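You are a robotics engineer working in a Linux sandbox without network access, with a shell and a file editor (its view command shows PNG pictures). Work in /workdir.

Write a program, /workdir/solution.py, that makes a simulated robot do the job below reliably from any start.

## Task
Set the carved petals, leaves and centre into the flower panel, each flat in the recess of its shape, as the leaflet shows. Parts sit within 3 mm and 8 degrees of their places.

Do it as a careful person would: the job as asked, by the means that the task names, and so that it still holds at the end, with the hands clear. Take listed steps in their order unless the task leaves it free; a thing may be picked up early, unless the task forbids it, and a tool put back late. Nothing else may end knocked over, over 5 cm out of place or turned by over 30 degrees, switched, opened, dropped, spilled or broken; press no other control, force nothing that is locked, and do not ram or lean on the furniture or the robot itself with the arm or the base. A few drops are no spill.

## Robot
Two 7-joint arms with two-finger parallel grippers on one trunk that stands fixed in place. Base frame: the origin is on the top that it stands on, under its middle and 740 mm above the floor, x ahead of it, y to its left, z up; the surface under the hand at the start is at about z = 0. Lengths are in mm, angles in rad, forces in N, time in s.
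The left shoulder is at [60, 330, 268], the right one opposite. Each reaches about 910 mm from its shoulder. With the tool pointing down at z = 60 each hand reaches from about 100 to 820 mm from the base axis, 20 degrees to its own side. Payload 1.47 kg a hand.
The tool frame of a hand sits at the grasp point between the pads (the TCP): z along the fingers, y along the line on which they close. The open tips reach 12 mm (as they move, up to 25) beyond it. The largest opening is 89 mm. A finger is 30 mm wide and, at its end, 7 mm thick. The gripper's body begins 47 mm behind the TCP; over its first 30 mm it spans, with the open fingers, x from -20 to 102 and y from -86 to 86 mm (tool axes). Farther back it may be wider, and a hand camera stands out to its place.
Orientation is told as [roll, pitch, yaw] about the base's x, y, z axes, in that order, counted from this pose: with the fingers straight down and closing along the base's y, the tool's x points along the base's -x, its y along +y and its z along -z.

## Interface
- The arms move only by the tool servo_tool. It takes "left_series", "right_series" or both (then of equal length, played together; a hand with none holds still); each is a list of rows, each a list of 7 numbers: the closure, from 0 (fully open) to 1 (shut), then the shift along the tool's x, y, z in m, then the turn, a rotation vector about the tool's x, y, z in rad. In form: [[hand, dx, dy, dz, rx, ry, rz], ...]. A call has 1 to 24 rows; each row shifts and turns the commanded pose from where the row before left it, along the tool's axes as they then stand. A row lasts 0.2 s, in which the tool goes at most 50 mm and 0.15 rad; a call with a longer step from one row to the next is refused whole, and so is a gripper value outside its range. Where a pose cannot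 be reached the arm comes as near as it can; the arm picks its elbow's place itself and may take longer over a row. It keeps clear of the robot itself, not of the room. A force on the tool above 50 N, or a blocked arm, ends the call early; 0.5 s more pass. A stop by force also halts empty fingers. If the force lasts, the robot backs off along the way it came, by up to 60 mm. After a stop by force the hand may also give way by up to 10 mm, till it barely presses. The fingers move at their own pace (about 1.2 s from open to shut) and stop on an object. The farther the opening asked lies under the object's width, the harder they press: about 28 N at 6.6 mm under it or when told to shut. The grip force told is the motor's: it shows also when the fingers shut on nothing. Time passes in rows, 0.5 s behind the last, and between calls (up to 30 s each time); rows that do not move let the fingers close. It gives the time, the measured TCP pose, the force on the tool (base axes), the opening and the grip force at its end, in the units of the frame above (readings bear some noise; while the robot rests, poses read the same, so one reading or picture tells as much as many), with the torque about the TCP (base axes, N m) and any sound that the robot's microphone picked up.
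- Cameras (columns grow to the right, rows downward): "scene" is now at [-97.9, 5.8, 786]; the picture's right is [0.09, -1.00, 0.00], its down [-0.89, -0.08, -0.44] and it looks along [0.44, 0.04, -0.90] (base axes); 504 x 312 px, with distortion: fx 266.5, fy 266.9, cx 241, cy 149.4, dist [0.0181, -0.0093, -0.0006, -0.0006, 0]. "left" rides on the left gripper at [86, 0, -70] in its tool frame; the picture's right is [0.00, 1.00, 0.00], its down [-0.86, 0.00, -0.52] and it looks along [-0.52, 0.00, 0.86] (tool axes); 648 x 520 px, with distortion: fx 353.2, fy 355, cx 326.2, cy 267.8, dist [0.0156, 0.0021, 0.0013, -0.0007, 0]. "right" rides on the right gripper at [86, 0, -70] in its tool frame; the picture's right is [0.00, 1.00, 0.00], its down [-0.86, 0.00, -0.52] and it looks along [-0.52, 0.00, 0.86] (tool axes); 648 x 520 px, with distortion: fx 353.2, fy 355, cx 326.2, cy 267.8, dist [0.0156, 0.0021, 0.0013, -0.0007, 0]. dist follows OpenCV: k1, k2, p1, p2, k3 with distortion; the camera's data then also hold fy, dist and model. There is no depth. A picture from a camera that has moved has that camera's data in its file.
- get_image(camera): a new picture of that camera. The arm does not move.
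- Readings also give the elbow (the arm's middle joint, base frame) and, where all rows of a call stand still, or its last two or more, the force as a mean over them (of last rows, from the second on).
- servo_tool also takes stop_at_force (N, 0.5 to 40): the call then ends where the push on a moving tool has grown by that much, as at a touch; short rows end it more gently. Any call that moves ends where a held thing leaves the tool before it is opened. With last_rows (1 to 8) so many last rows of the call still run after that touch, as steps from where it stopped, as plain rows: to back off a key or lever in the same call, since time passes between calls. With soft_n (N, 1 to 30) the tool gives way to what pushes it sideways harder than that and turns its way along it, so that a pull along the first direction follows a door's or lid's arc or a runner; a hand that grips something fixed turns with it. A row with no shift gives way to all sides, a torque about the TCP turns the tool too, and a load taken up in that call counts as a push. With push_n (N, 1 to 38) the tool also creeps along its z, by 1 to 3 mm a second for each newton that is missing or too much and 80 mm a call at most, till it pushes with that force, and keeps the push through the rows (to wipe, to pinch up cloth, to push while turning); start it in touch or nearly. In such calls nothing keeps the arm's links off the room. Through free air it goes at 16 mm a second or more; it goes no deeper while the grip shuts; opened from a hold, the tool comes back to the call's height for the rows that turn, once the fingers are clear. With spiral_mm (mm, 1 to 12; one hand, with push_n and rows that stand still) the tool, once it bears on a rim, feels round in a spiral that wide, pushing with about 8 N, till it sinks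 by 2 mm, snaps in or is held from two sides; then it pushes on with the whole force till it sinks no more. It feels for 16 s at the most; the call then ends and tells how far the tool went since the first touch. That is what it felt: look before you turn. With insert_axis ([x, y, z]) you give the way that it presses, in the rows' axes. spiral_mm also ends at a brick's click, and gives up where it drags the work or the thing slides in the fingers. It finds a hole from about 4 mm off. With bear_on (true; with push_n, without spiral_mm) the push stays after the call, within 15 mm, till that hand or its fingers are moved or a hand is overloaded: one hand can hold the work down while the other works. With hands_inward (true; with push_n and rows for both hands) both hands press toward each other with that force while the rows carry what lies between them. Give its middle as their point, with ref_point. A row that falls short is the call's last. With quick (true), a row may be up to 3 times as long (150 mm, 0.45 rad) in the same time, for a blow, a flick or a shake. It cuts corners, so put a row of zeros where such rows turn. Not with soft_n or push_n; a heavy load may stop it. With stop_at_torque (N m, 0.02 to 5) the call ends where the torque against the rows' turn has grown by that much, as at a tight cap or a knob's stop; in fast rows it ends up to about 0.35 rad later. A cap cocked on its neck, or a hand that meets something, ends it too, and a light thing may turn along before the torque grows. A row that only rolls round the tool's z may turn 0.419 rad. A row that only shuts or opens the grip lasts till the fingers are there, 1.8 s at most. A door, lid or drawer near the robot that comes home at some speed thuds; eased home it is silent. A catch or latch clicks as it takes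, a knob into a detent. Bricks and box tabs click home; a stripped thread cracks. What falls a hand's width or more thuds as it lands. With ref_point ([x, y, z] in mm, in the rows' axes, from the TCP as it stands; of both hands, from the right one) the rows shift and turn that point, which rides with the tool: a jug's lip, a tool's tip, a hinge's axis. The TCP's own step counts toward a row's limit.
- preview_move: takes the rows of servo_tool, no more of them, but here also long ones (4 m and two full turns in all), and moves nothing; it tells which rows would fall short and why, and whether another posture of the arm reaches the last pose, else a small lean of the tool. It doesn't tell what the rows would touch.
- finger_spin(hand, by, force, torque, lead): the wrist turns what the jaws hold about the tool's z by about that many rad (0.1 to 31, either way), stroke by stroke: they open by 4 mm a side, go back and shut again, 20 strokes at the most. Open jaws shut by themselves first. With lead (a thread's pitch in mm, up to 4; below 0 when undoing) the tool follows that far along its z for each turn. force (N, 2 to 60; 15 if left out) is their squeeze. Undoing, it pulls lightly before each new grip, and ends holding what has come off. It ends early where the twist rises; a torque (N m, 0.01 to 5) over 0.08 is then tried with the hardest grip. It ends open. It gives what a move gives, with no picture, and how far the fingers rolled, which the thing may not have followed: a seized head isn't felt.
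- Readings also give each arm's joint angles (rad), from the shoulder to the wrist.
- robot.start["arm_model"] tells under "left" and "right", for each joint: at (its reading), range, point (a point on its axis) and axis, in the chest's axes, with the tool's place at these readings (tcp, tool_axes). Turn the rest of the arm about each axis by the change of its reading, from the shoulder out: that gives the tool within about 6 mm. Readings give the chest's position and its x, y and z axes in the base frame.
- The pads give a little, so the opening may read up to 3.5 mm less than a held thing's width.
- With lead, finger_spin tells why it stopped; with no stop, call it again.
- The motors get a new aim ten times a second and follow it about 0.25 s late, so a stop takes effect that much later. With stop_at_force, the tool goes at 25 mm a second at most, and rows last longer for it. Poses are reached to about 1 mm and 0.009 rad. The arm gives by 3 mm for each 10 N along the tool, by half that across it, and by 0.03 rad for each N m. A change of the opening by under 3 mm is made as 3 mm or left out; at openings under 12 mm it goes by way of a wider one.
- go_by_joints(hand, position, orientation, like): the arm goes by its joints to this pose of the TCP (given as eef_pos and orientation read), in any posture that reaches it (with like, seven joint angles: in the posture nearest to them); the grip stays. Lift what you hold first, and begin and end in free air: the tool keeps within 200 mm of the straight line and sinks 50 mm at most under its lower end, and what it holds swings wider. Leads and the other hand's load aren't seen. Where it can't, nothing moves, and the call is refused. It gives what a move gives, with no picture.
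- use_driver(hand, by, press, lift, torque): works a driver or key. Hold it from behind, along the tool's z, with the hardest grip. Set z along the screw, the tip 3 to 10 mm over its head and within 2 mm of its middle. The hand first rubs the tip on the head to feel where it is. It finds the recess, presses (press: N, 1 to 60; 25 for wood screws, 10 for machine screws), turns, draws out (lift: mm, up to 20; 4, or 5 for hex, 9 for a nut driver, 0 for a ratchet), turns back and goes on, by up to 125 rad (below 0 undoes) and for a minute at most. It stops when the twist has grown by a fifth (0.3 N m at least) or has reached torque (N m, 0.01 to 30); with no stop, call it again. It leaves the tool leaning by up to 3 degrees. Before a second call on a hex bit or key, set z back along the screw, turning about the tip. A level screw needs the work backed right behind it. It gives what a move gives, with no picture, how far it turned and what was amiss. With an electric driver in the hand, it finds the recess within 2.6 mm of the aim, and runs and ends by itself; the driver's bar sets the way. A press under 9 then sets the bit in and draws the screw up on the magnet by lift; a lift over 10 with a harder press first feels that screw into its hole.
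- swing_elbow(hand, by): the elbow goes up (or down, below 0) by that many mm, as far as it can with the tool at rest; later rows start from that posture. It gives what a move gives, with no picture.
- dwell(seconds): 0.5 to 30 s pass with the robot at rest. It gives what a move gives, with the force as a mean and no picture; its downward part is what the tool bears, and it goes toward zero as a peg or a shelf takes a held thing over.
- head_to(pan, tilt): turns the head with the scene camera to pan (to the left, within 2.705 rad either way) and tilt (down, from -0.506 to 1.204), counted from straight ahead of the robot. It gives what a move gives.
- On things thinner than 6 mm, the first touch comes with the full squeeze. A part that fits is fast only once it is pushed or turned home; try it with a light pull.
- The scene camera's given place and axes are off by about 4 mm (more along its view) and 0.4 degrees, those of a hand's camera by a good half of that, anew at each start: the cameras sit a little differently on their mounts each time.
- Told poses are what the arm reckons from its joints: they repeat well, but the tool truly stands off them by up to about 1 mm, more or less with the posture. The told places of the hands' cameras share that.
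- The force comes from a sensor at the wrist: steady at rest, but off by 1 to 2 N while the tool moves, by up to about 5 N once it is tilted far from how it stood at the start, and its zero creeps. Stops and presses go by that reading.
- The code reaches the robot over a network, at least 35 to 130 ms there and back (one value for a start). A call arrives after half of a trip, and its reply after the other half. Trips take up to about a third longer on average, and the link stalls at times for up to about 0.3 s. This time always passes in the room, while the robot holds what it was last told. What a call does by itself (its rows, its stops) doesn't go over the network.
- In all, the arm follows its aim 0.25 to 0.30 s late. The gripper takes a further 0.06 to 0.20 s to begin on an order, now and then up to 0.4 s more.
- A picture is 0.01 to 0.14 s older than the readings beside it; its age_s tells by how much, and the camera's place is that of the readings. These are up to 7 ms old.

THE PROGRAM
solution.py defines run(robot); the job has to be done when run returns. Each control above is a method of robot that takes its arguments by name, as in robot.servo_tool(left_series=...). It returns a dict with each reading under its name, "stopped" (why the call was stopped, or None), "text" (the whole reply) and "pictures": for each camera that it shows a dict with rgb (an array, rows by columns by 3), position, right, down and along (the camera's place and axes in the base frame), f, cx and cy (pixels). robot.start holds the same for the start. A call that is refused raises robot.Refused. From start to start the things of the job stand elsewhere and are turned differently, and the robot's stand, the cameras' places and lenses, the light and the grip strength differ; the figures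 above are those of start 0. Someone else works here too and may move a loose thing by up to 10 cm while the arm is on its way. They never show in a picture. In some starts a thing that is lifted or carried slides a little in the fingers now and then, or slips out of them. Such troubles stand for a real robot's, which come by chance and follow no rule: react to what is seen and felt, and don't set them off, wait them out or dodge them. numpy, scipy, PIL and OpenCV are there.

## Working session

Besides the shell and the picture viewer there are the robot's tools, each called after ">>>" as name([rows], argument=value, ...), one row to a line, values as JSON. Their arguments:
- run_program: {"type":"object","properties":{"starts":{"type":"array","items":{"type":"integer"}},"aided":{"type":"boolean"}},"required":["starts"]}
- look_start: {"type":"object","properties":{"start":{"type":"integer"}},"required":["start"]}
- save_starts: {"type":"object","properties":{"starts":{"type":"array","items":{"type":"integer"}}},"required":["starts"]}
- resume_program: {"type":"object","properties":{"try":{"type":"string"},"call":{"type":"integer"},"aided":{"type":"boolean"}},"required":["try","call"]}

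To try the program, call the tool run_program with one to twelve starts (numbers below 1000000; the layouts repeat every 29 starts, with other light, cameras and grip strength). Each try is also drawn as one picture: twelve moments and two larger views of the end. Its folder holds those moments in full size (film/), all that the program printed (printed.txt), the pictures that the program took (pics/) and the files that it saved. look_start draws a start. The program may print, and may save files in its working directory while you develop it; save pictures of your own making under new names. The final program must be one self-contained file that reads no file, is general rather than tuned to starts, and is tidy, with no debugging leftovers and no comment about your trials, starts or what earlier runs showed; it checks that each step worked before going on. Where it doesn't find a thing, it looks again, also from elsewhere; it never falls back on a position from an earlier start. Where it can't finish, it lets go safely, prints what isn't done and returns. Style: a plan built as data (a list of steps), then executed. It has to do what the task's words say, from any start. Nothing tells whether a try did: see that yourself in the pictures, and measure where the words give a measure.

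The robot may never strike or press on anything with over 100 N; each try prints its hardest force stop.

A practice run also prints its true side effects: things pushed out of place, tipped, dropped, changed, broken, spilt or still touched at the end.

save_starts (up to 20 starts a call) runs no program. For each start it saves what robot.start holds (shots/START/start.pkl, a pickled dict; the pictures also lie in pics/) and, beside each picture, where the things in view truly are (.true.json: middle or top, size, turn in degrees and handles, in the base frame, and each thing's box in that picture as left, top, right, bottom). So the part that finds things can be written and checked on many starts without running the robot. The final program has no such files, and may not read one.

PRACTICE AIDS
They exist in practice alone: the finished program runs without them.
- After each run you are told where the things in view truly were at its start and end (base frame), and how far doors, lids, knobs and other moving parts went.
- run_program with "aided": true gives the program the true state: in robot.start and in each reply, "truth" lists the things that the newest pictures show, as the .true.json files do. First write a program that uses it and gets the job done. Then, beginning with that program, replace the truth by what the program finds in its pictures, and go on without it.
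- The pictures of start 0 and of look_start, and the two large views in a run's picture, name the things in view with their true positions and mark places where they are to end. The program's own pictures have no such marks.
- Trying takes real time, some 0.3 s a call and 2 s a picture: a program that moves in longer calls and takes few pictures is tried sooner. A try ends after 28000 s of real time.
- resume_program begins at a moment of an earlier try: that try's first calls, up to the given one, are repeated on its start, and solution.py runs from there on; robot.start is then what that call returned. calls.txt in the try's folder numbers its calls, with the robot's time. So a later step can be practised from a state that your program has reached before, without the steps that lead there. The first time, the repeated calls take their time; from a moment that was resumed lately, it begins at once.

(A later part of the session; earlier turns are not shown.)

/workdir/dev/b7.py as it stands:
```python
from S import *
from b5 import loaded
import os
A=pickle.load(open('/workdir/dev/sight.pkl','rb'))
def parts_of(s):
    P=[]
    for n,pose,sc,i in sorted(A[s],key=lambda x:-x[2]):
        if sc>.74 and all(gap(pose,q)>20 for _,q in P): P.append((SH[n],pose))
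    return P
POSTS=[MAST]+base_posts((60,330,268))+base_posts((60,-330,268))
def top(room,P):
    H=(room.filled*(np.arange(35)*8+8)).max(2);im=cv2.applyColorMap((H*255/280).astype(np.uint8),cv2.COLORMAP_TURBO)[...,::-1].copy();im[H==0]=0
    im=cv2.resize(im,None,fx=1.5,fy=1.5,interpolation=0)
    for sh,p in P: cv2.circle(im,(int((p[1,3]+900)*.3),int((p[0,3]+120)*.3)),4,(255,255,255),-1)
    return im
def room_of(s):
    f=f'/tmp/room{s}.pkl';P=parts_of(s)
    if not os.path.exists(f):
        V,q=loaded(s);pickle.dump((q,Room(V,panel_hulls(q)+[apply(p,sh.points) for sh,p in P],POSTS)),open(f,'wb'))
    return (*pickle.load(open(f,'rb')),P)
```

```bash
cd /workdir && cat src/f_plan.py
```

```text
# ---------------------------------------------------------------- choosing grips and ways

HOVER, CARRY = 65.0, 46.0
WIDE, NARROW = 18.0, 7.0
BULGES = (0, 60, -60, 130, -130, 210, -210)
# In degrees; above 0 the camera rises, below 0 it sinks toward the table.
LEANS = (0, 10, -10, 20, -20, 30, -28, -35, 43, 55)
NO_LOAD = np.zeros((0, 3))

# Grips as arrays: the tool's pose in the part's frame, the part's width between the pads, and a cost.
Grips = namedtuple("Grips", "poses widths costs")
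# The opening is that with which the hand comes; without a recess, the target is a place on the table.
Move = namedtuple("Move", "arm part grip width opening target recess")


@dataclass(eq=False)
class Part:
    shape: Shape
    pose: np.ndarray
    failures: int = 0


def solid_of(shape, pose):
    return Solid(pose, shape.points * [1, 1, 1 + 1 / shape.height])


def some(grips, chosen):
    return Grips(*(column[chosen] for column in grips))


def grips_for(shape, heights, most_skew):
    """Grips on a part's wall, the cheapest first.

    They differ in the closing direction, the lean about it, the place along the fingers' ends and
    the height. The skew is the angle between the closing direction and the line through both contacts.
    """
    leans, alongs, levels = box(np.radians(LEANS), (0, 5, -5, 9, -9, 13, -13), heights).T
    leans, alongs, levels = (column[abs(alongs + 5 * np.sign(leans)) <= 10] for column in (leans, alongs, levels))
    found = []
    for closing in np.arange(24) * np.pi / 12:
        outline = shape.outline @ turn(2, closing)[:2, :2]
        near, far = (outline[side * outline[:, 1] > (side * outline[:, 1]).max() - 0.15].mean(0) for side in (1, -1))
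        width, skew = np.ptp(outline[:, 1]), abs(np.arctan((near[0] - far[0]) / (near[1] - far[1])))
        if skew > most_skew or width > FULL_OPENING - WIDE:
            continue
        middle = (near[0] + far[0]) / 2, (outline[:, 1].max() + outline[:, 1].min()) / 2
        poses = turn(2, closing) @ shift(*middle, levels) @ turn(1, leans) @ DOWN @ shift(-alongs, 0, -fingertip(width))
        costs = (3 * skew + 1.5 * abs(leans) + (alongs / 12) ** 2 * np.cos(2 * leans) + 0.25 * (levels - heights[0])
                 + 0.06 * (width - np.ptp(shape.outline[:, 1])))
        found.append((poses, np.full(len(costs), width), costs))
    grips = Grips(*map(np.concatenate, zip(*found)))
    return some(grips, np.argsort(grips.costs, kind="stable"))


def cheapest_first(grips, options_with):
    """The moves from options_with(grips), a list of costs and moves; dearer grips are weighed only when needed."""
    waiting, first, count = [], 0, 60
    while first < len(grips.costs):
        waiting = sorted(waiting + options_with(some(grips, slice(first, first + count))), key=lambda option: option[0])
        first, count = first + count, 2 * count
        while waiting and (first >= len(grips.costs) or waiting[0][0] < grips.costs[first] + 1.2):
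            yield waiting.pop(0)[1]


GRIP_HEIGHTS = {ROUND: (8.5, 11.0), LONG: (8.0, 9.5), SHORT: (8.0, 9.5), LEAF: (8.0, 9.5), CENTRE: (23.0,)}


class Planner:
    """Knows where everything is, and finds grips and ways that keep clear of it."""

    def __init__(self, arms):
        self.arms = arms
        self.panel = self.room = None
        self.loose, self.seated, self.remembered = [], set(), {}
        self.exact = {shape: grips_for(shape, GRIP_HEIGHTS[shape], 0.25) for shape in SHAPES}
        self.rough = {shape: grips_for(shape, shape.shoulder - np.array([8.0, 5.0]), 0.75) for shape in SHAPES}

    def seat(self, recess):
        return self.panel @ RECESSES[recess].pose

    def vacant(self, shape):
        return [i for i, recess in enumerate(RECESSES) if recess.shape is shape and i not in self.seated]

    def missing(self, shape):
        """Whether fewer loose parts of this kind are known than are still needed."""
        return len(self.vacant(shape)) > sum(part.shape is shape for part in self.loose)

    def standing(self, without=None):
        """Shapes and poses of all parts, loose or set."""
        return ([(part.shape, part.pose) for part in self.loose if part is not without]
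                + [(RECESSES[i].shape, self.seat(i)) for i in self.seated])

    def panel_solids(self):
        return [Solid(self.panel, hull) for hull in panel_hulls(np.eye(4))]

    def solids(self, without=None):
        return self.panel_solids() + [solid_of(*part) for part in self.standing(without)]

    def posts(self, arm):
        other = next(other for other in self.arms if other is not arm)
        return [MAST, *base_posts(arm.shoulder), *base_posts(other.shoulder), (*other.shoulder[:2], 70.0, 700.0)]

    def clearance(self, arm, poses, openings, solids, load=NO_LOAD, most_twist=MOST_TWIST):
        """The room to spare round the arm at each pose; far below 0 where the pose is out of easy reach.

        The load is a held part's points in the tool's frame.
        """
        easy, twist, wrist, elbow = arm.posture(poses)
        easy &= abs(twist) < most_twist
        spare = np.full(len(poses), -99.0)
        if easy.any():
            openings = np.broadcast_to(openings, len(poses))[easy, None, None]
            hand = HAND + openings / 2 * WITH_PAD + fingertip(openings) * WITH_TIP
            forearm = wrist[easy, None] + (elbow - wrist)[easy, None] * np.linspace(0, 1, 6)[:, None]
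            points = np.concatenate([apply(poses[easy], hand), apply(poses[easy], load), forearm], 1)
            radii = np.r_[HAND_RADII, np.zeros(len(load)), np.full(6, 62.0)]
            spare[easy] = self.room.spare(points, radii, self.posts(arm), solids).min(1)
        return spare

    def standing_cost(self, arm, poses, widths, spread, solids):
        """What it costs to come down to each pose and to work the fingers there; infinite where it cannot be."""
        spare = np.full(len(poses), 30.0)
        for height, extra in ((0, spread), (0, 0), (12, spread), (HOVER / 2, spread), (HOVER, spread)):
            left = np.flatnonzero(spare > 0)
            if len(left):
                spare[left] = np.minimum(spare[left], self.clearance(
                    arm, shift(z=height) @ poses[left], widths[left] + extra, solids))
        twist = arm.posture(poses)[1]
        return np.where(spare > 0, 1.2 / (1 + np.maximum(spare, 0)) + (twist / EASY_TWIST) ** 4, np.inf)

    def pick_costs(self, arm, part, grips):
        """For each grip, the cost of taking the part with it and the opening to come with."""
        solids, poses = self.solids(part), part.pose @ grips.poses
        costs = self.standing_cost(arm, poses, grips.widths, WIDE, solids)
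        tight = ~np.isfinite(costs)
        costs[tight] = 1 + self.standing_cost(arm, poses[tight], grips.widths[tight], NARROW, solids)
        return costs + grips.costs + 2 * part.failures, grips.widths + np.where(tight, NARROW, WIDE)

    def seating_costs(self, arm, target, grips, seated):
        """For each grip, the cost of setting a part into the target pose beside these seated parts."""
        key = (arm, target.tobytes(), grips.poses.tobytes(), frozenset(seated))
        if key not in self.remembered:
            solids = self.panel_solids() + [solid_of(RECESSES[i].shape, self.seat(i)) for i in seated]
            self.remembered[key] = self.standing_cost(arm, target @ grips.poses, grips.widths, NARROW, solids)
        return self.remembered[key]

    @cached_property
    def keystone(self):
        """The recess that closes the ring of round petals.

        Only a corner of a leaning finger fits between two neighbours, so it is the one where that is easiest.
        """
        grips = self.exact[ROUND]
        grips = some(grips, tilt_of(grips.poses @ DOWN) > 0.7)
        return min(range(8), key=lambda i: min(
            (self.seating_costs(arm, self.seat(i), grips, set(range(8)) - {i}) + grips.costs).min() for arm in self.arms))

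    def targets(self, shape):
        """The recesses to be filled next and the part's poses in them; the ring of round petals grows at its ends."""
        vacant = self.vacant(shape)
        if shape is ROUND and len(vacant) > 1:
            vacant = [i for i in vacant if i != self.keystone]
            vacant = [i for i in vacant if {(i + 1) % 8, (i - 1) % 8} & self.seated] or vacant
        return [(i, self.seat(i) @ turn(2, k * np.pi / 2)) for i in vacant for k in range(4 if shape is CENTRE else 1)]

    def direct_moves(self, parts):
        """Moves that take one of the parts (all of one kind) straight to a recess, the cheapest first."""
        targets = self.targets(parts[0].shape)

        def options_with(grips):
            options = []
            for arm in self.arms:
                places = np.array([self.seating_costs(arm, seat, grips, self.seated) for _, seat in targets])
                usable = np.isfinite(places).any(0)
                fitting, places = some(grips, usable), places[:, usable]
                for part in parts if usable.any() else []:
                    costs, openings = self.pick_costs(arm, part, fitting)
                    totals = costs + places + np.linalg.norm(arm.aim[:3, 3] - part.pose[:3, 3]) / 600
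                    for t, g in zip(*np.unravel_index(np.argsort(totals, axis=None)[:4], totals.shape)):
                        options.append((totals[t, g], Move(arm, part, fitting.poses[g], fitting.widths[g],
                                                           openings[g], targets[t][1], targets[t][0])))
            return [option for option in options if np.isfinite(option[0])]

        return cheapest_first(self.exact[parts[0].shape], options_with)

    def free_spots(self, part):
        """Places on the table with ample room for a part, the nearest to the panel first."""
        spots = apply(self.panel, box(np.arange(-180, 181, 15), np.arange(-420, 421, 15), (10,)))
        solids, ring = self.solids(part), at_height(disc_outline(2)[::2], 0)
        room = np.zeros(len(spots))
        for radius in (0, 20, 35, 50, 60):
            clear = self.room.spare(spots[:, None] + radius * ring, 7, self.posts(self.arms[0]), solids).min(1) > 0
            room = np.where(clear & (room >= radius - 20), radius + 1, room)
        reach = np.min([np.linalg.norm(spots - arm.shoulder, axis=1) for arm in self.arms], 0)
        costs = np.linalg.norm(spots - self.panel[:3, 3], axis=1) - 6 * room + 2 * np.maximum(400 - reach, 0)
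        chosen = []
        for spot in spots[[i for i in np.argsort(costs) if room[i] > 35]]:
            if all(np.linalg.norm(spot - other) > 60 for other in chosen):
                chosen.append(spot)
        return [shift(x, y) for x, y, _ in chosen[:8]]

    def leads_on(self, part, pose):
        """Whether the part could go straight to a recess if it stood in that pose."""
        former, part.pose = part.pose, pose
        onward = next(self.direct_moves([part]), None)
        part.pose = former
        return onward is not None

    def staging_moves(self, parts):
        """Moves that put one of the parts down elsewhere, from where it can go straight to a recess."""

        def options_with(grips):
            options = []
            for part, arm in product(parts, self.arms):
                costs, openings = self.pick_costs(arm, part, grips)
                options += [(costs[g], Move(arm, part, grips.poses[g], grips.widths[g], openings[g], None, None))
                            for g in np.argsort(costs)[:3] if np.isfinite(costs[g])]
            return options

        for move in islice(cheapest_first(self.rough[parts[0].shape], options_with), 8):
            for spot in self.free_spots(move.part):
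                targets = spot @ turn(2, np.arange(12) * np.pi / 6)
                costs = self.standing_cost(move.arm, targets @ move.grip, np.full(12, move.width), WIDE,
                                           self.solids(move.part))
                for target in targets[np.argsort(costs)[:np.isfinite(costs).sum()]]:
                    if self.leads_on(move.part, target):
                        yield move._replace(target=target)
                        break

    def route(self, arm, start, end, opening, solids, load=NO_LOAD):
        """Legs from one pose to another that keep clear of everything, if need be by way of the table's middle."""
        legs = self.way(arm, start, end, opening, solids, load)
        for height, twist in product((150, 300), (0, -1.5, 1.5)):
            place = self.panel[:3, 3] + [-30, 0, height]
            hub = upright(*place, arm.yaw_for(place, twist)) @ DOWN
            if not legs and self.clearance(arm, hub[None], opening, solids, load) > 10:
                onward = self.way(arm, hub, end, opening, solids, load)
                inward = onward and self.way(arm, start, hub, opening, solids, load)
                legs = inward and inward + onward
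        return legs

    def way(self, arm, start, end, opening, solids, load):
        """Legs up, across and down that keep clear of everything, as low as can be; None if there are none."""

        def spare_at(poses):
            return self.clearance(arm, poses, opening, solids, load, MOST_TWIST + 0.1)

        def is_free(poses):
            # Near its ends, a way may have as little room as they have.
            from_ends = np.linalg.norm(poses[:, None, :3, 3] - ends[:, :3, 3], axis=2)
            needed = np.clip((spare_at_ends - 1 + 0.15 * from_ends).min(1), -10, 10)
            return (spare_at(poses) > needed).all() and (abs(np.diff(arm.posture(poses)[1])) < 1).all()

        ends = np.array([start, end])
        spare_at_ends = spare_at(ends)
        bulges = [bulge for bulge in BULGES if abs(bulge) <= gap(start, end)]
        stances = (False, True) if tilt_of(ends @ DOWN).max() > 0.3 else (False,)
        for level in np.unique(np.minimum(ends[:, 2, 3].min() + [0, 20, 50, 100, 180, 280], 420)):
            a, b = (shift(z=max(0, level - pose[2, 3])) @ pose for pose in ends)
            up, down = line(start, a), line(b, end)
            if not (is_free(up) and is_free(down)):
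                continue
            for haste, erect, bulge in product((0, 1, -1), stances, bulges):
                across = arm.sweep(a, b, bulge, haste, erect)
                if is_free(across[::4]) and is_free(across):
                    return [leg for leg in (up, across, down) if leg is across or abs(leg[0] - leg[-1]).max() > 1e-3]
        return None
```

```bash
cd /workdir && cat src/g_job.py; cat dev/hooks.py dev/rec.py dev/build.py dev/ed.py
```

```text
# ---------------------------------------------------------------- the job

SAFE_HEIGHT = 330.0
# For the left arm (the right one mirrors them): the camera's place, and the last joint's angle.
SURVEY = [((215, 110, 435), 1.7), ((570, 130, 435), 0.0), ((570, 460, 435), 0.0), ((230, 530, 435), -1.7)]
SECOND_SURVEY = [((300, 20, 435), 1.2), ((620, 250, 435), 0.0), ((420, 620, 435), -0.8), ((120, 560, 435), -1.9)]
PARKED = ((370, 570, SAFE_HEIGHT + 15), -0.8)
SURE = 0.74
HELD = np.array([2.0, 2.0, 0.15, 0.002, 0.002, 0.08])
SLID = np.array([5.0, 5.0, 5.0, 0.2, 0.2, 0.2])
SEATED_WITHIN = 1.5


class Job:
    def __init__(self, robot):
        self.arms = [Arm(robot, "left"), Arm(robot, "right")]
        self.world = Planner(self.arms)
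        self.parked = set()
        self.views, self.known = [], []

    # ---- getting about

    @staticmethod
    def station(arm, place, twist):
        """A place and yaw given for the left arm, for this arm."""
        sign = np.sign(arm.shoulder[1])
        place = np.array(place) * [1, sign, 1]
        return place, arm.yaw_for(place, sign * twist)

    @staticmethod
    def fly(arm, pose):
        """Moves to a pose, both ends being above everything."""
        ways = [arm.sweep(arm.aim, pose, bulge) for bulge in BULGES]
        arm.follow([min(ways, key=lambda way: np.sum(~arm.posture(way)[0]))])

    def travel(self, arm, pose, opening, then=()):
        """Takes an empty hand to a pose, if there is a way and the arm could go on along the further legs."""
        legs = self.world.route(arm, arm.aim, pose, max(opening, arm.opening), self.world.solids())
        if not legs:
            return False
        for other in self.arms:
            if other is not arm:
                self.park(other)
        if not arm.would_reach([*legs, *then]):
            return False
        self.parked.discard(arm)
        arm.asked = opening
        arm.follow(legs)
        return True

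    def park(self, arm):
        if arm in self.parked:
            return
        place, yaw = self.station(arm, *PARKED)
        pose = upright(*place, yaw) @ DOWN
        legs = self.world.room and self.world.route(arm, arm.aim, pose, arm.opening, self.world.solids())
        if legs:
            arm.follow(legs)
        else:
            arm.go(shift(z=max(0, SAFE_HEIGHT - arm.aim[2, 3])) @ arm.aim, 45)
            self.fly(arm, pose)
        self.parked.add(arm)

    def look_at(self, arm, point, distance, twist=0.0, slant=0.1):
        """A picture of a point from about that side; None if the arm finds no place for it."""
        for farther, aside in product((0, 60, 120), (0, 0.4, -0.4, 0.8, -0.8)):
            yaw = arm.yaw_for(point, twist + aside)
            back = turn(2, yaw)[:3, :3] @ [-np.sin(slant), 0, np.cos(slant)]
            pose = arm.looking(point + (distance + farther) * back, yaw, slant)
            if (self.world.clearance(arm, pose[None], FULL_OPENING, self.world.solids()) > 5
                    and self.travel(arm, pose, FULL_OPENING)):
                return arm.look()
        return None

    # ---- looking

    def raise_hands(self):
        for arm in self.arms:
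            arm.asked = FULL_OPENING
            arm.go(shift(z=max(0, SAFE_HEIGHT - arm.aim[2, 3])) @ arm.aim, 45)
        for arm in sorted(self.arms, key=lambda arm: -abs(arm.aim[1, 3])):
            arm.go(arm.aim @ turn(2, np.clip(arm.twist, -1.5, 1.5) - arm.twist), 45)
            self.park(arm)

    def overview(self, stations):
        """Pictures of the whole table from above."""
        views = []
        self.clear_hands()
        for arm in self.arms:
            self.parked.discard(arm)
            arm.asked = FULL_OPENING
            for eye, twist in stations:
                self.fly(arm, arm.looking(*self.station(arm, eye, twist)))
                views.append(arm.look())
            measure_cast(views[-len(stations):])
            self.park(arm)
        return views

    def hidden_in(self, view):
        """The pixels that the fingers, the panel and the parts in it cover."""
        world = self.world
        seated = [apply(world.seat(i), RECESSES[i].shape.points) for i in world.seated]
        return view.fingers(6) | view.covered(panel_hulls(world.panel) + seated, 1)

    def map_room(self):
        """Takes whatever the survey shows, other than the panel and the parts, for obstacles."""
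        world = self.world
        self.known += [apply(pose, shape.points) for shape, pose in world.standing()]
        posts = [MAST] + [post for arm in self.arms for post in base_posts(arm.shoulder)]
        world.room = Room(self.views, panel_hulls(world.panel) + self.known, posts)

    def take_stock(self, views):
        """Finds the loose parts in pictures of the whole table."""
        world = self.world
        sightings = [seen for view in views for seen in sight_parts(view, self.hidden_in(view))]
        world.loose = []
        for seen in sorted(sightings, key=lambda seen: -seen.score):
            if world.missing(seen.shape) and seen.score > SURE and all(gap(seen.pose, p.pose) > 20 for p in world.loose):
                world.loose.append(Part(seen.shape, seen.pose))
        self.map_room()

    def survey(self):
        """Finds the panel, the parts and the obstacles, and where the cameras truly sit."""
        world = self.world
        self.views = self.overview(SURVEY)
        rough = locate_panel(self.views)
        if rough is None:
            raise Trouble("the flower panel is not to be seen")
        above = [view for view in self.views if gap(view.pose, rough) < 330]
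        world.panel, _ = fit_panel(above, rough)
        self.take_stock(self.views)
        middle = world.panel[:3, 3] + PANEL_TOP * UP
        close = [self.look_at(arm, middle, distance, twist, slant) for arm in self.arms[::-1]
                 for distance, twist, slant in ((200, -1.8, 0.5), (220, 0.0, 0.0), (200, 1.8, 0.5))]
        close = [view for view in close if view]
        world.panel, agreement = fit_panel(above + close, world.panel)
        if agreement < 0.55:
            raise Trouble("the panel's recesses are not as expected")
        self.views += close
        self.take_stock(self.views)

    def note(self, view):
        """Brings the loose parts up to date with a picture; gives those that it shows."""
        world, hidden = self.world, self.hidden_in(view)
        sightings = [seen for seen in sight_parts(view, hidden) if seen.score > SURE]
        bare = ground_pixels(view, []) & ~hidden
        shown = []
        for part in list(world.loose):
            near = [seen for seen in sightings if seen.shape is part.shape and gap(seen.pose, part.pose) < 15]
            pixels = view.project(apply(part.pose, 0.6 * part.shape.points + 0.4 * part.shape.middle))
            if near:
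                shown.append(part)
                if np.linalg.norm(view.eye - part.pose[:3, 3]) < 300 or gap(near[0].pose, part.pose) > 5:
                    part.pose = max(near, key=lambda seen: seen.score).pose
            elif view.pick(bare, pixels, False).mean() > 0.5:
                world.loose.remove(part)
        for seen in sorted(sightings, key=lambda seen: -seen.score):
            close_by = np.linalg.norm(view.eye - seen.pose[:3, 3]) < 520
            if close_by and world.vacant(seen.shape) and all(gap(seen.pose, part.pose) > 20 for part in world.loose):
                world.loose.append(Part(seen.shape, seen.pose))
                shown.append(world.loose[-1])
        return shown

    def search_near(self, arm, shape, point):
        """Looks round a point for a part that has gone astray."""
        for distance, twist, slant in ((260, 0.0, 0.1), (200, 1.7, 0.5), (200, -1.7, 0.5)):
            view = self.look_at(arm, point, distance, twist, slant)
            if view:
                self.note(view)

    # ---- handling one part

    def next_move(self, shape):
        """A move for a part of this kind; takes the hand above the part and makes sure that it is there."""
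        world, confirmed = self.world, None
        for _ in range(6):
            parts = [part for part in world.loose if part.shape is shape]
            if not parts:
                self.take_stock(self.overview(SECOND_SURVEY))
                parts = [part for part in world.loose if part.shape is shape]
            if not parts:
                raise Trouble(f"no loose {shape.name} is to be seen")
            for move in chain(islice(world.direct_moves(parts), 12), world.staging_moves(parts)):
                grasp, held = move.part.pose @ move.grip, np.linalg.inv(move.grip)
                hover, lifted = shift(z=HOVER) @ grasp, shift(z=CARRY - move.part.pose[2, 3]) @ grasp
                carry = self.carry_route(move, lifted, held, move.target)
                if carry and self.travel(move.arm, hover, move.opening, [
                        line(hover, grasp), line(grasp, lifted), *carry, line(carry[-1][-1], move.target @ move.grip)]):
                    break
            else:
                raise Trouble(f"no {shape.name} can be reached")
            if confirmed and confirmed[0] is move.part and np.linalg.norm(confirmed[1] - hover) < 15:
                return move
            confirmed = (move.part, hover) if move.part in self.note(move.arm.look()) else None
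            if not confirmed:
                move.part.failures += 1
        raise Trouble(f"no {shape.name} stays where it was seen")

    def carry_route(self, move, start, held, target):
        end = shift(z=CARRY - target[2, 3]) @ target @ np.linalg.inv(held)
        load = apply(held, move.part.shape.points[::3])
        return self.world.route(move.arm, start, end, move.width, self.world.solids(move.part), load)

    def carry(self, move, held, target):
        legs = self.carry_route(move, move.arm.aim, held, target)
        if not legs:
            raise Trouble(f"there is no way to carry the {move.part.shape.name}")
        move.arm.follow(legs, 30)

    def grasp(self, move):
        """Closes the fingers on the part; gives its pose in the tool's frame."""
        arm, part = move.arm, move.part
        pose = part.pose @ move.grip
        arm.go(shift(z=22) @ pose)
        if arm.feel_to(pose, 6):
            raise Trouble(f"the fingers met something beside a {part.shape.name}")
        arm.set_opening(move.width - 12)
        if not move.width - 4 < arm.opening < move.width + 3:
            raise Trouble(f"the fingers did not close on the {part.shape.name}")
        held = np.linalg.inv(arm.pose) @ part.pose
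        held[1, 3] = np.linalg.inv(move.grip)[1, 3]
        return held

    def check_hold(self, move, held):
        """The held part's pose in the tool's frame, as the hand's camera shows it."""
        view, shape = move.arm.look(), move.part.shape
        fit = fit_part([view], shape, view.tool @ held, HELD, (6, 4, 3, 2, 2))
        return np.linalg.inv(view.tool) @ fit.pose

    def insert(self, move, held):
        """Lowers the held part into its recess, feeling for it if need be; tells whether it went in."""
        arm = move.arm
        seat = move.target @ np.linalg.inv(held)
        arm.go(shift(z=11) @ seat)
        arm.feel_to(shift(z=-2) @ seat, 3)
        if arm.pose[2, 3] - seat[2, 3] > SEATED_WITHIN:
            arm.play([arm.aim] * 2, push_n=6, spiral_mm=3, insert_axis=[float(c) for c in -arm.aim[2, :3]])
        return arm.pose[2, 3] - seat[2, 3] < SEATED_WITHIN

    def put_down(self, move, held, target):
        """Stands the held part on the table."""
        arm, pose = move.arm, target @ np.linalg.inv(held)
        self.carry(move, held, target)
        arm.go(shift(z=12) @ pose)
        arm.feel_to(shift(z=-3) @ pose, 3)
        move.part.pose = target

    def deliver(self, move, held):
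        """Takes the grasped part to its target, or else back to where it was."""
        arm, part = move.arm, move.part
        arm.lift(CARRY - part.pose[2, 3])
        held = self.check_hold(move, held)
        if move.recess is None:
            self.put_down(move, held, move.target)
            return
        self.carry(move, held, move.target)
        for _ in range(2):
            held = self.check_hold(move, held)
            if self.insert(move, held):
                self.world.loose.remove(part)
                self.world.seated.add(move.recess)
                return
            arm.lift(CARRY - PANEL_TOP)
        part.failures += 1
        self.put_down(move, held, part.pose)

    def carry_out(self, move):
        arm, part = move.arm, move.part
        try:
            held = self.grasp(move)
        except Trouble:
            part.failures += 1
            arm.set_opening(move.opening)
            arm.lift(CARRY)
            return
        try:
            self.deliver(move, held)
        except Dropped:
            self.world.loose.remove(part)
            self.search_near(arm, part.shape, (arm.pose @ held)[:3, 3] * [1, 1, 0])
            return
        arm.set_opening(move.width + NARROW)
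        arm.lift(CARRY)
        arm.look()

    def set_part(self, shape):
        """Sets one part of this kind."""
        wanted = len(self.world.vacant(shape)) - 1
        for _ in range(6):
            self.carry_out(self.next_move(shape))
            if len(self.world.vacant(shape)) <= wanted:
                return
        raise Trouble(f"a {shape.name} would not go into its recess")

    def clear_hands(self):
        for arm in self.arms:
            self.park(arm)


# The leaflet's order.
PLAN = ([(Job.raise_hands,), (Job.survey,)]
        + [(Job.set_part, recess.shape) for recess in RECESSES]
        + [(Job.clear_hands,)])


def run(robot):
    job = Job(robot)
    for step, *arguments in PLAN:
        try:
            step(job, *arguments)
        except Trouble as trouble:
            print("Not done:", trouble)
def _a(r,dt,job):
    w=job.world;_log('survey %.0fs panel'%dt,_p(w.panel),[sum(p.shape is s for p in w.loose) for s in SHAPES],[_d(difference(a.camera.told_mount,a.camera.mount)) for a in job.arms],'t',job.arms[0].reading['clock']);_note(kind='survey',panel=w.panel,loose=[(p.shape.name,p.pose) for p in w.loose],filled=np.packbits(w.room.filled))
_wrap(Job,'survey',_a)
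def _a(m,dt,job,shape):
    a=m.arm;y,l=split_turn(m.part.pose@m.grip);j=a.reading[a.side+'_joint angles']
    _log('#%d t%.0f MOVE %s %s %s -> %s w%.1f o%.0f lean %s twist %.2f/%.2f j3 %.2f (%.0fs)'%(_R[0].n,a.reading['clock'],a.side,shape.name,_p(m.part.pose),m.recess if m.recess is not None else _p(m.target),m.width,m.opening,np.degrees(l[:2]).round(),a.posture(a.aim[None])[1][0],a.twist,j[2],dt),_tr(shape,m.part.pose))
_wrap(Job,'next_move',_a)
def _a(h,dt,job,m,held):
    T=m.arm.pose;_log('   hold',_d(difference(T@held,T@h)),'w',m.arm.opening,_tr(m.part.shape,T@h))
_wrap(Job,'check_hold',_a)
def _a(r,dt,job,m,held):
    a=m.arm;_log('   in' if r else '   NOT IN','t%.0f'%a.reading['clock'],_d(difference(m.target,a.pose@held)),'SPIRAL' if 'sank' in (a.reading['stopped'] or '') else '')
_wrap(Job,'insert',_a)
def _a(r,dt,job,m): _log('   done',_tr(m.part.shape,m.target));_note(kind='done',shape=m.part.shape.name,target=m.target,recess=m.recess,seated=set(job.world.seated),panel=job.world.panel)
_wrap(Job,'grasp',lambda *a:None);_wrap(Job,'deliver',lambda *a:None);_wrap(Job,'set_part',lambda *a:None)
_wrap(Job,'search_near',lambda r,dt,job,arm,shape,pt:(_log('   SEARCH',pt,'missing',job.world.missing(shape),[(t['centre'],t['tilt']) for t in _R[0].truth or [] if t['name']==_NM[shape.name] and np.hypot(*(t['centre']-pt)[:2])<120]),_note(kind='search',shape=shape.name,point=pt,seated=set(job.world.seated),panel=job.world.panel)))
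_wrap(Job,'carry_out',_a)
_NOTES=[None]
def _note(**k):
    if _NOTES[0] is None: _NOTES[0]=open('notes.pkl','wb')
    _pk.dump(dict(k,n=_R[0].n),_NOTES[0]);_NOTES[0].flush()
_wrap(Arm,'look',lambda v,dt,arm:_note(kind='look',side=arm.side,told=arm.camera.told_mount,mount=arm.camera.mount,cast=arm.camera.cast,opening=arm.opening))
_wrap(Job,'check_hold',lambda h,dt,job,m,held,*a:_note(kind='hold',shape=m.part.shape.name,prior=held,held=h,target=m.target))
PLAN=[(getattr(Job,s[0].__name__),*s[1:]) for s in PLAN]


# ======== dev recorder
import pickle as _pk, time as _t, traceback as _tb, os as _os
np.set_printoptions(precision=2,suppress=True,linewidth=220)
_LOG=[None];_CALLS=[]
def _log(*a): print(*a,file=_LOG[0],flush=True)
def _p(T): return '(%.1f %.1f %.1f y%.1f t%.1f)'%(*T[:3,3],np.degrees(yaw_of(T)),np.degrees(tilt_of(T)))
def _d(d): return '[%.1f %.1f %.1f | %.1f %.1f %.1f]'%(*d[:3],*np.degrees(d[3:]))
class _Rec:
    def __init__(s,robot): s.r=robot;s.Refused=robot.Refused;s.start=robot.start;s.n=0;s.truth=None;s.f=open('calls.pkl','wb');s.dump('start',{},robot.start)
    def dump(s,name,k,r):
        r=dict(r)
        if r.get('pictures'): r['pictures']={c:dict(p,rgb=cv2.imencode('.png',p['rgb'])[1]) for c,p in r['pictures'].items() if c!='scene'}
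        _pk.dump((name,k,r),s.f);s.f.flush()
    def __getattr__(s,name):
        def f(**k):
            s.n+=1
            try: r=getattr(s.r,name)(**k)
            except Exception as e: _log('  #%d REFUSED'%s.n,name,e);raise
            s.dump(name,k,r)
            if name=='get_image': s.truth=r.get('truth')
            elif name=='preview_move':
                if 'short' in r['text']: _log('  #%d PREVIEW'%s.n,r['text'][:230].replace('\n',' '))
            else:
                extra=[l for l in r['text'].split('\n') if ':' not in l[:28] and 'joints allow' not in l and not l.startswith('stopped')]
                st=r['stopped'] or ''
                if 'as much as was asked' in st or 'it sank' in st: st=''
                if st or extra: _log('  #%d t%.0f'%(s.n,r['clock']),st[:200],extra)
            return r
        return f
def _wrap(cls,name,after):
    f=getattr(cls,name)
    def g(*a,**k):
        t=_t.time()
        try: r=f(*a,**k)
        except Trouble as e: _log('  #%d TROUBLE in'%_R[0].n,name,e);raise
        after(r,_t.time()-t,*a,**k);return r
    setattr(cls,name,g)
_R=[None];_NM={'round petal':'round petal','long petal':'long petal','short petal':'short petal','leaf':'carved leaf','centre':'flower centre'}
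def _tr(shape,pose):
    L=[t for t in _R[0].truth or [] if t['name']==_NM[shape.name]]
    if not L: return ''
    c=apply(pose,shape.middle)[0];t=min(L,key=lambda t:np.linalg.norm(c-t['centre']))
    return 'truth-est %s yaw %.1f tilt %s'%((t['centre']-c).round(1),np.degrees(wrap(np.radians(t['yaw'])-yaw_of(pose))),t['tilt'])
#HOOKS
_run=run
def run(robot):
    _LOG[0]=open('log.txt','w');_R[0]=_Rec(robot)
    try: _run(_R[0])
    except Exception: _log(_tb.format_exc()[-900:]);print('CRASH',_tb.format_exc()[-200:])
import glob,sys
def source(): return ''.join(open(f).read() for f in sorted(glob.glob('/workdir/src/[a-y]_*.py')))
def recorded(): return source()+open('/workdir/dev/rec.py').read().replace('#HOOKS',open('/workdir/dev/hooks.py').read())
if __name__=='__main__':
    open('/workdir/solution.py','w').write(source() if 'final' in sys.argv else recorded())
def sub(f,a,b):
    f='/workdir/'+f;s=open(f).read();assert s.count(a)==1,(f,a[:50],s.count(a));open(f,'w').write(s.replace(a,b))
def between(f,a,b,new):
    f='/workdir/'+f;s=open(f).read();i=s.index(a);j=s.index(b,i) if b else len(s);open(f,'w').write(s[:i]+new+s[j:])
```

```bash
cd /workdir && cat dev/S.py dev/psim.py; ls dev runs
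```

```text
import sys,pickle,glob,time;sys.path.insert(0,'/workdir/dev')
import build
import os
open(f'/tmp/sol{os.getpid()}.tmp','w').write(build.source());os.replace(f'/tmp/sol{os.getpid()}.tmp','/tmp/sol.py');sys.dont_write_bytecode=True;sys.path.insert(0,'/tmp')
from sol import *
import sol
from cam import save,mont
np.set_printoptions(precision=2,suppress=True,linewidth=200)
def tool_of(r,h):
    T=shift(*r[h+'_eef_pos']);T[:3,:3]=Rotation.from_euler('xyz',r[h+'_orientation']).as_matrix()@np.diag([-1.,1,-1]);return T
def old_views(files,cams=None):
    cams=cams if cams is not None else {};V=[]
    for f in files:
        d=pickle.load(open(f,'rb'));r=d['reading']
        h=min(('left','right'),key=lambda h:np.linalg.norm(np.array(r[h+'_eef_pos'])-d['position']))
        if h not in cams:
            a=.545;cams[h]=Camera(rigid([[0,1,0],[-np.cos(a),0,-np.sin(a)],[-np.sin(a),0,np.cos(a)]],[86,0,-70]))
        v=View(d,cams[h],r[h+'_gripper_width']);v.d=d;v.h=h;V.append(v)
    return V
def survey(s):
    import data
    V=old_views([f'{data.sdir(s)}/p{i:03d}.pkl' for i in range(1,9)])
    for h in('left','right'): measure_cast([v for v in V if v.h==h])
    return V
def draw(v,items,scale=1,gain=1.):
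    im=cv2.resize(np.clip(v.rgb*gain,0,255).astype(np.uint8),None,fx=scale,fy=scale,interpolation=cv2.INTER_CUBIC)
    for shape,pose,*col in items:
        u=(v.project(apply(pose,shape.points))+.5)*scale-.5
        cv2.polylines(im,[cv2.convexHull((u*16).astype(np.int32))],True,col[0] if col else (0,255,255),1,cv2.LINE_AA,4)
    return im
NAME={'round petal':ROUND,'long petal':LONG,'short petal':SHORT,'carved leaf':LEAF,'flower centre':CENTRE}
def stream(f):
    out=[]
    with open(f,'rb') as h:
        while True:
            try: out.append(pickle.load(h))
            except (EOFError,pickle.UnpicklingError): return out
def rdir(x): return sorted(glob.glob(f'/workdir/runs/{x}'))[-1]
def calls_of(d): return stream(d+'/calls.pkl')
def unpack(r):
    r=dict(r)
    if r.get('pictures'): r['pictures']={c:dict(p,rgb=cv2.imdecode(p['rgb'],1)) for c,p in r['pictures'].items()}
    return r
class Run:
    def __init__(s,x):
        s.dir=rdir(x);s.calls=calls_of(s.dir);s.notes=stream(s.dir+'/notes.pkl');s.looks={n['n']:n for n in s.notes if n['kind']=='look'}
    def view(s,n,last=True):
        l=s.looks[n];m=[x for x in s.looks.values() if x['side']==l['side']][-1] if last else l
        c=Camera(l['told']);c.mount,c.cast=m['mount'],m['cast'];r=unpack(s.calls[n][2]);v=View(r['pictures'][l['side']],c,l['opening']);v.truth=r.get('truth');return v
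class Replay:
    Refused=KeyError
    def __init__(s,d): s.calls=calls_of(d);s.start=unpack(s.calls[0][2]);s.n=0
    def __getattr__(s,name):
        def f(**k):
            s.n+=1
            if s.n>=len(s.calls): raise StopIteration
            assert s.calls[s.n][0]==name,(s.n,name,s.calls[s.n][0]);return unpack(s.calls[s.n][2])
        return f
SH={s.name:s for s in SHAPES}
def crop(v,items,point,mm=45,size=300,gain=1.):
    u=v.project(point);r=max(int(mm*353/np.linalg.norm(v.eye-point)),8)
    return cv2.resize(cv2.getRectSubPix(draw(v,items,3,gain),(6*r,6*r),tuple(u*3+1)),(size,size),interpolation=cv2.INTER_AREA)
from b7 import *
class Fake:
    def __init__(s,n): s.start=pickle.load(open(f'/workdir/shots/{n}/start.pkl','rb'))
def setup(s):
    job=Job(Fake(s));w=job.world;w.panel,w.room,P=room_of(s);w.loose=[Part(sh,upright(*p[:2,3],0,yaw_of(p))) for sh,p in P]
    for a in job.arms: park(job,a)
    return job
def park(job,a):
    place,yaw=job.station(a,*PARKED);a.aim=upright(*place,yaw)@DOWN
def sim(s,verbose=False):
    job=setup(s);w=job.world;msg=[];worst=0;t0=time.time()
    for k,rec in enumerate(RECESSES):
        for att in range(3):
            t=time.time();parts=[p for p in w.loose if p.shape is rec.shape];ok=False
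            for m in chain(islice(w.direct_moves(parts),12),w.staging_moves(parts)) if parts else []:
                a=m.arm;hover=shift(z=HOVER)@m.part.pose@m.grip
                c=job.carry_route(m,shift(z=CARRY-HOVER)@hover,np.linalg.inv(m.grip),m.target)
                r=c and w.route(a,a.aim,hover,m.opening,w.solids())
                if r: ok=True;break
            worst=max(worst,time.time()-t)
            if not ok: msg.append('FAIL%d %s'%(k,[p.pose[:2,3].round() for p in parts]));w.seated.add(w.targets(rec.shape)[0][0]);break
            lean=np.degrees(split_turn(hover)[1][1]);rise=max(l[:,2,3].max() for l in c)-c[0][0,2,3]
            if verbose: print(k,a.side,m.part.pose[:2,3],m.recess,'lean %.0f w %.1f o %.0f rise %.0f'%(lean,m.width,m.opening,rise),'%.1fs'%(time.time()-t))
            if m.recess is None: msg.append('st%d(%d,%d)'%(k,*m.part.pose[:2,3]))
            if abs(lean)>30 and k!=7: msg.append('L%d:%d'%(k,lean))
            tw=[abs(a.posture(T[None])[1][0]) for T in(hover,c[-1][-1])]
            if max(tw)>2.45: msg.append('T%d:%.1f/%.1f'%(k,*tw))
            if rise>25: msg.append('^%d:%d'%(k,rise))
            a.aim=c[-1][-1];park(job,[b for b in job.arms if b is not a][0])
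            if m.recess is None: m.part.pose=m.target
            else: w.loose.remove(m.part);w.seated.add(m.recess);break
    print(s,'%.0fs/%.0f'%(time.time()-t0,worst),' '.join(msg),flush=True)
if __name__=='__main__':
    for s in sys.argv[1:]:
        if s!='v': sim(int(s),'v' in sys.argv)
dev:
S.py
a1.py
a2.py
a3.py
a4.py
a5.py
a6.py
a7.py
a8.py
b1.py
b10.py
b2.py
b3.py
b4.py
b5.py
b6.py
b7.py
b8.py
b9.py
build.py
c1.py
c2.py
cam.py
colours.pkl
data.py
drift.py
drift2.py
ed.py
elb.py
exp2.py
hooks.py
lib0.py
lib1.py
mont.py
o.png
ov.py
panels.pkl
psim.py
rec.py
replay.py
scenes0.png
scenes1.png
sight.pkl
survey_exp.py
t1.py
t2.py
t3.py
tr.py
tr2.py
truth.pkl

runs:
000_replay
002_start1
004_start0
005_start0
006_start0
007_start0
007_start1
007_start2
007_start3
008_start10
008_start11
008_start12
008_start13
008_start14
008_start15
008_start4
008_start5
008_start6
008_start7
008_start8
008_start9
009_start16
009_start17
009_start18
009_start19
009_start20
009_start21
009_start22
009_start23
009_start24
009_start25
009_start26
009_start27
010_start28
011_start0
012_start0
013_start0
013_start1
013_start3
```

```bash
cd /workdir/dev && export OMP_NUM_THREADS=1 OPENBLAS_NUM_THREADS=1 && cat elb.py && python elb.py 013_start1 right | tail -60; head -5 ../runs/013_start1/calls.txt; tail -30 ../runs/013_start1/log.txt | cut -c1-250
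```

```text
from S import *
C=calls_of(rdir(sys.argv[1]));R=type('R',(),dict(start=unpack(C[0][2])))();A={s:Arm(R,s) for s in('left','right')};last=None
for n,(name,k,r) in enumerate(C):
    if name not in('servo_tool','swing_elbow','go_by_joints'): continue
    s=k.get('hand') or ('left' if 'left_series' in k else 'right');a=A[s];a.reading=r
    if len(k.get(s+'_series',[0]*9))<8 or s!=sys.argv[2]: continue
    e,tw,wr,el=a.posture(a.pose[None])
    print(n,a.pose[:3,3].round(),'J',np.round(r[s+'_joint angles'],2),'elb',np.round(r[s+'_elbow']),'nat',el[0].round(),'tw %.1f'%tw[0])
3 [ 405. -224.  330.] J [ 1.14 -0.52 -0.64  2.13 -0.31  1.46 -1.62] elb [  42. -444.  543.] nat [  -2. -349.  558.] tw -1.9
5 [ 376. -515.  342.] J [ 0.18 -0.46 -0.55  2.08 -0.23  1.47  0.57] elb [ -24. -373.  550.] nat [   9. -300.  560.] tw 0.3
22 [ 277. -235.  334.] J [ 1.08 -1.21 -0.58  2.5  -0.22  1.5  -0.9 ] elb [ -36. -572.  413.] nat [-134. -326.  494.] tw -1.7
23 [ 248. -128.  330.] J [ 1.76 -0.97 -0.87  2.26 -0.14  1.6  -1.5 ] elb [ 141. -541.  461.] nat [ -21. -367.  552.] tw -2.2
25 [ 535. -143.  331.] J [ 0.94 -0.31 -0.52  2.23 -0.28  0.65  0.2 ] elb [  53. -383.  561.] nat [  34. -340.  564.] tw 0.0
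27 [ 534. -450.  331.] J [ 0.56 -0.46 -0.71  2.28 -0.52  0.72  0.37] elb [  -3. -409.  548.] nat [  11. -317.  561.] tw -0.0
29 [ 262. -510.  331.] J [-0.16 -0.51 -0.13  2.24 -0.47  1.77  2.3 ] elb [ -37. -322.  549.] nat [ -30. -299.  550.] tw 2.2
32 [ 370. -570.  345.] J [ 0.16 -0.39 -0.66  2.   -0.24  1.46  1.02] elb [  -6. -373.  555.] nat [  33. -309.  564.] tw 0.8
34 [ 327. -222.  158.] J [ 1.12 -0.75 -0.74  2.74 -0.52  1.04 -0.87] elb [  17. -501.  508.] nat [ -47. -370.  543.] tw -1.3
38 [ 288. -145.  128.] J [ 0.73 -0.64  0.24  3.   -0.64  0.62  1.64] elb [ -48. -410.  534.] nat [ -14. -432.  537.] tw 1.8
41 [ 326. -162.  115.] J [ 0.59 -0.34  0.    2.73 -0.08  0.76  1.84] elb [  21. -356.  562.] nat [  21. -356.  562.] tw 1.8
43 [ 370. -570.  345.] J [ 0.27 -0.43 -0.74  2.   -0.29  1.47  1.06] elb [ -15. -388.  550.] nat [  32. -308.  564.] tw 0.8
66 [ 372. -426.   98.] J [ 0.42 -0.34 -0.75  2.71 -0.36  0.71  0.82] elb [  19. -387.  557.] nat [  38. -323.  565.] tw 0.6
75 [ 358. -136.   78.] J [ 1.09 -0.12 -0.52  2.65 -0.12  0.6   0.26] elb [  88. -333.  564.] nat [  78. -318.  565.] tw 0.2
84 [ 494. -472.   99.] J [ 0.58  0.24 -0.91  2.26  0.28  0.76 -0.35] elb [ 168. -309.  545.] nat [ 151. -360.  550.] tw -0.1
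87 [ 568. -476.  101.] J [ 0.66  0.65 -1.08  1.93  0.7   0.99  1.22] elb [ 244. -245.  486.] nat [ 204. -371.  525.] tw 1.7
96 [ 332. -117.   79.] J [ 2.52  0.48 -1.8   2.63  0.72  0.77  0.56] elb [ -13. -215.  533.] nat [  70. -323.  565.] tw 1.1
104 [ 484. -465.   99.] J [ 1.    0.51 -1.36  2.27  0.67  0.88  1.47] elb [ 186. -229.  518.] nat [ 142. -356.  553.] tw 2.0
113 [ 307. -120.   80.] J [ 2.78  0.43 -2.01  2.72  0.61  0.72 -0.12] elb [ -19. -250.  544.] nat [  53. -336.  565.] tw 0.3
122 [ 285. -390.  100.] J [ 2.2   0.61 -2.46  2.86  0.49  1.03 -0.03] elb [   7. -202.  532.] nat [ -29. -301.  550.] tw 0.3
131 [ 287. -136.   82.] J [ 2.65  0.46 -1.96  2.66  0.63  0.95  0.02] elb [ -16. -234.  539.] nat [  56. -333.  566.] tw 0.4
140 [ 425. -477.   98.] J [ 1.84  0.05 -2.23  2.49  0.07  0.69  0.12] elb [ 105. -335.  562.] nat [ 100. -346.  563.] tw 0.2
149 [ 294. -167.   79.] J [ 2.68  0.77 -1.95  2.81  0.94  0.93  1.11] elb [ -88. -202.  492.] nat [  17. -360.  561.] tw 1.8
156 [ 368. -572.  344.] J [ 1.88  0.34 -2.65  2.    0.16  1.44  0.64] elb [  68. -272.  560.] nat [  34. -309.  564.] tw 0.8
192 [  91. -422.   97.] J [ 1.35  0.63 -2.61  2.95  0.27  1.39 -0.21] elb [ 116. -204.  532.] nat [  33. -224.  545.] tw 0.0
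216 [  91. -421.   41.] J [ 1.3   0.38 -2.51  3.01  0.28  1.09 -0.16] elb [ 108. -272.  556.] nat [  49. -289.  563.] tw 0.0
218 [  91. -421.   41.] J [ 1.3   0.38 -2.51  3.01  0.28  1.09 -0.16] elb [ 108. -272.  556.] nat [  49. -289.  563.] tw 0.0
220 [  91. -421.   41.] J [ 1.3   0.38 -2.51  3.01  0.28  1.09 -0.16] elb [ 108. -272.  556.] nat [  49. -289.  563.] tw 0.0
222 [  91. -421.   41.] J [ 1.3   0.38 -2.51  3.01  0.28  1.09 -0.16] elb [ 108. -272.  556.] nat [  49. -289.  563.] tw 0.0
224 [  91. -421.   41.] J [ 1.3   0.38 -2.51  3.01  0.28  1.09 -0.16] elb [ 108. -272.  556.] nat [  49. -289.  563.] tw 0.0
226 [  91. -421.   41.] J [ 1.3   0.38 -2.51  3.01  0.28  1.09 -0.16] elb [ 108. -272.  556.] nat [  49. -289.  563.] tw 0.0
228 [  91. -421.   41.] J [ 1.3   0.38 -2.51  3.01  0.28  1.09 -0.16] elb [ 108. -272.  556.] nat [  49. -289.  563.] tw 0.0
230 [  91. -421.   41.] J [ 1.3   0.38 -2.51  3.01  0.28  1.09 -0.16] elb [ 108. -272.  556.] nat [  49. -289.  563.] tw 0.0
232 [  91. -421.   41.] J [ 1.3   0.38 -2.51  3.01  0.28  1.09 -0.16] elb [ 108. -272.  556.] nat [  49. -289.  563.] tw 0.0
234 [  91. -421.   41.] J [ 1.3   0.38 -2.51  3.01  0.28  1.09 -0.16] elb [ 108. -272.  556.] nat [  49. -289.  563.] tw 0.0
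236 [  91. -421.   41.] J [ 1.3   0.38 -2.51  3.01  0.28  1.09 -0.16] elb [ 108. -272.  556.] nat [  49. -289.  563.] tw 0.0
238 [  91. -421.   41.] J [ 1.3   0.38 -2.51  3.01  0.28  1.09 -0.16] elb [ 108. -272.  556.] nat [  49. -289.  563.] tw 0.0
1 1.1 s servo_tool
2 2.1 s servo_tool
3 4.3 s servo_tool
4 5.1 s servo_tool
5 10.6 s servo_tool
  #219 TROUBLE in next_move the right hand did not arrive
  #219 TROUBLE in set_part the right hand did not arrive
  #220 t350  ["right hand out of reach, approached as far as the arm can: row 1 (row 1: the arm would meet the robot's body; short by 12.0 mm and 0.0 rad)"]
  #221 TROUBLE in next_move the right hand did not arrive
  #221 TROUBLE in set_part the right hand did not arrive
  #222 t352  ["right hand out of reach, approached as far as the arm can: row 1 (row 1: the arm would meet the robot's body; short by 12.0 mm and 0.0 rad)"]
  #223 TROUBLE in next_move the right hand did not arrive
  #223 TROUBLE in set_part the right hand did not arrive
  #224 t355  ["right hand out of reach, approached as far as the arm can: row 1 (row 1: the arm would meet the robot's body; short by 12.0 mm and 0.0 rad)"]
  #225 TROUBLE in next_move the right hand did not arrive
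  #225 TROUBLE in set_part the right hand did not arrive
  #226 t357  ["right hand out of reach, approached as far as the arm can: row 1 (row 1: the arm would meet the robot's body; short by 12.0 mm and 0.0 rad)"]
  #227 TROUBLE in next_move the right hand did not arrive
  #227 TROUBLE in set_part the right hand did not arrive
  #228 t360  ["right hand out of reach, approached as far as the arm can: row 1 (row 1: the arm would meet the robot's body; short by 12.0 mm and 0.0 rad)"]
  #229 TROUBLE in next_move the right hand did not arrive
  #229 TROUBLE in set_part the right hand did not arrive
  #230 t362  ["right hand out of reach, approached as far as the arm can: row 1 (row 1: the arm would meet the robot's body; short by 12.0 mm and 0.0 rad)"]
  #231 TROUBLE in next_move the right hand did not arrive
  #231 TROUBLE in set_part the right hand did not arrive
  #232 t370  ["right hand out of reach, approached as far as the arm can: row 1 (row 1: the arm would meet the robot's body; short by 12.0 mm and 0.0 rad)"]
  #233 TROUBLE in next_move the right hand did not arrive
  #233 TROUBLE in set_part the right hand did not arrive
  #234 t377  ["right hand out of reach, approached as far as the arm can: row 1 (row 1: the arm would meet the robot's body; short by 12.0 mm and 0.0 rad)"]
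  #235 TROUBLE in next_move the right hand did not arrive
  #235 TROUBLE in set_part the right hand did not arrive
  #236 t391  ["right hand out of reach, approached as far as the arm can: row 1 (row 1: the arm would meet the robot's body; short by 12.0 mm and 0.0 rad)"]
  #237 TROUBLE in next_move the right hand did not arrive
  #237 TROUBLE in set_part the right hand did not arrive
  #238 t394  ["right hand out of reach, approached as far as the arm can: row 1 (row 1: the arm would meet the robot's body; short by 12.0 mm and 0.0 rad)"]
```

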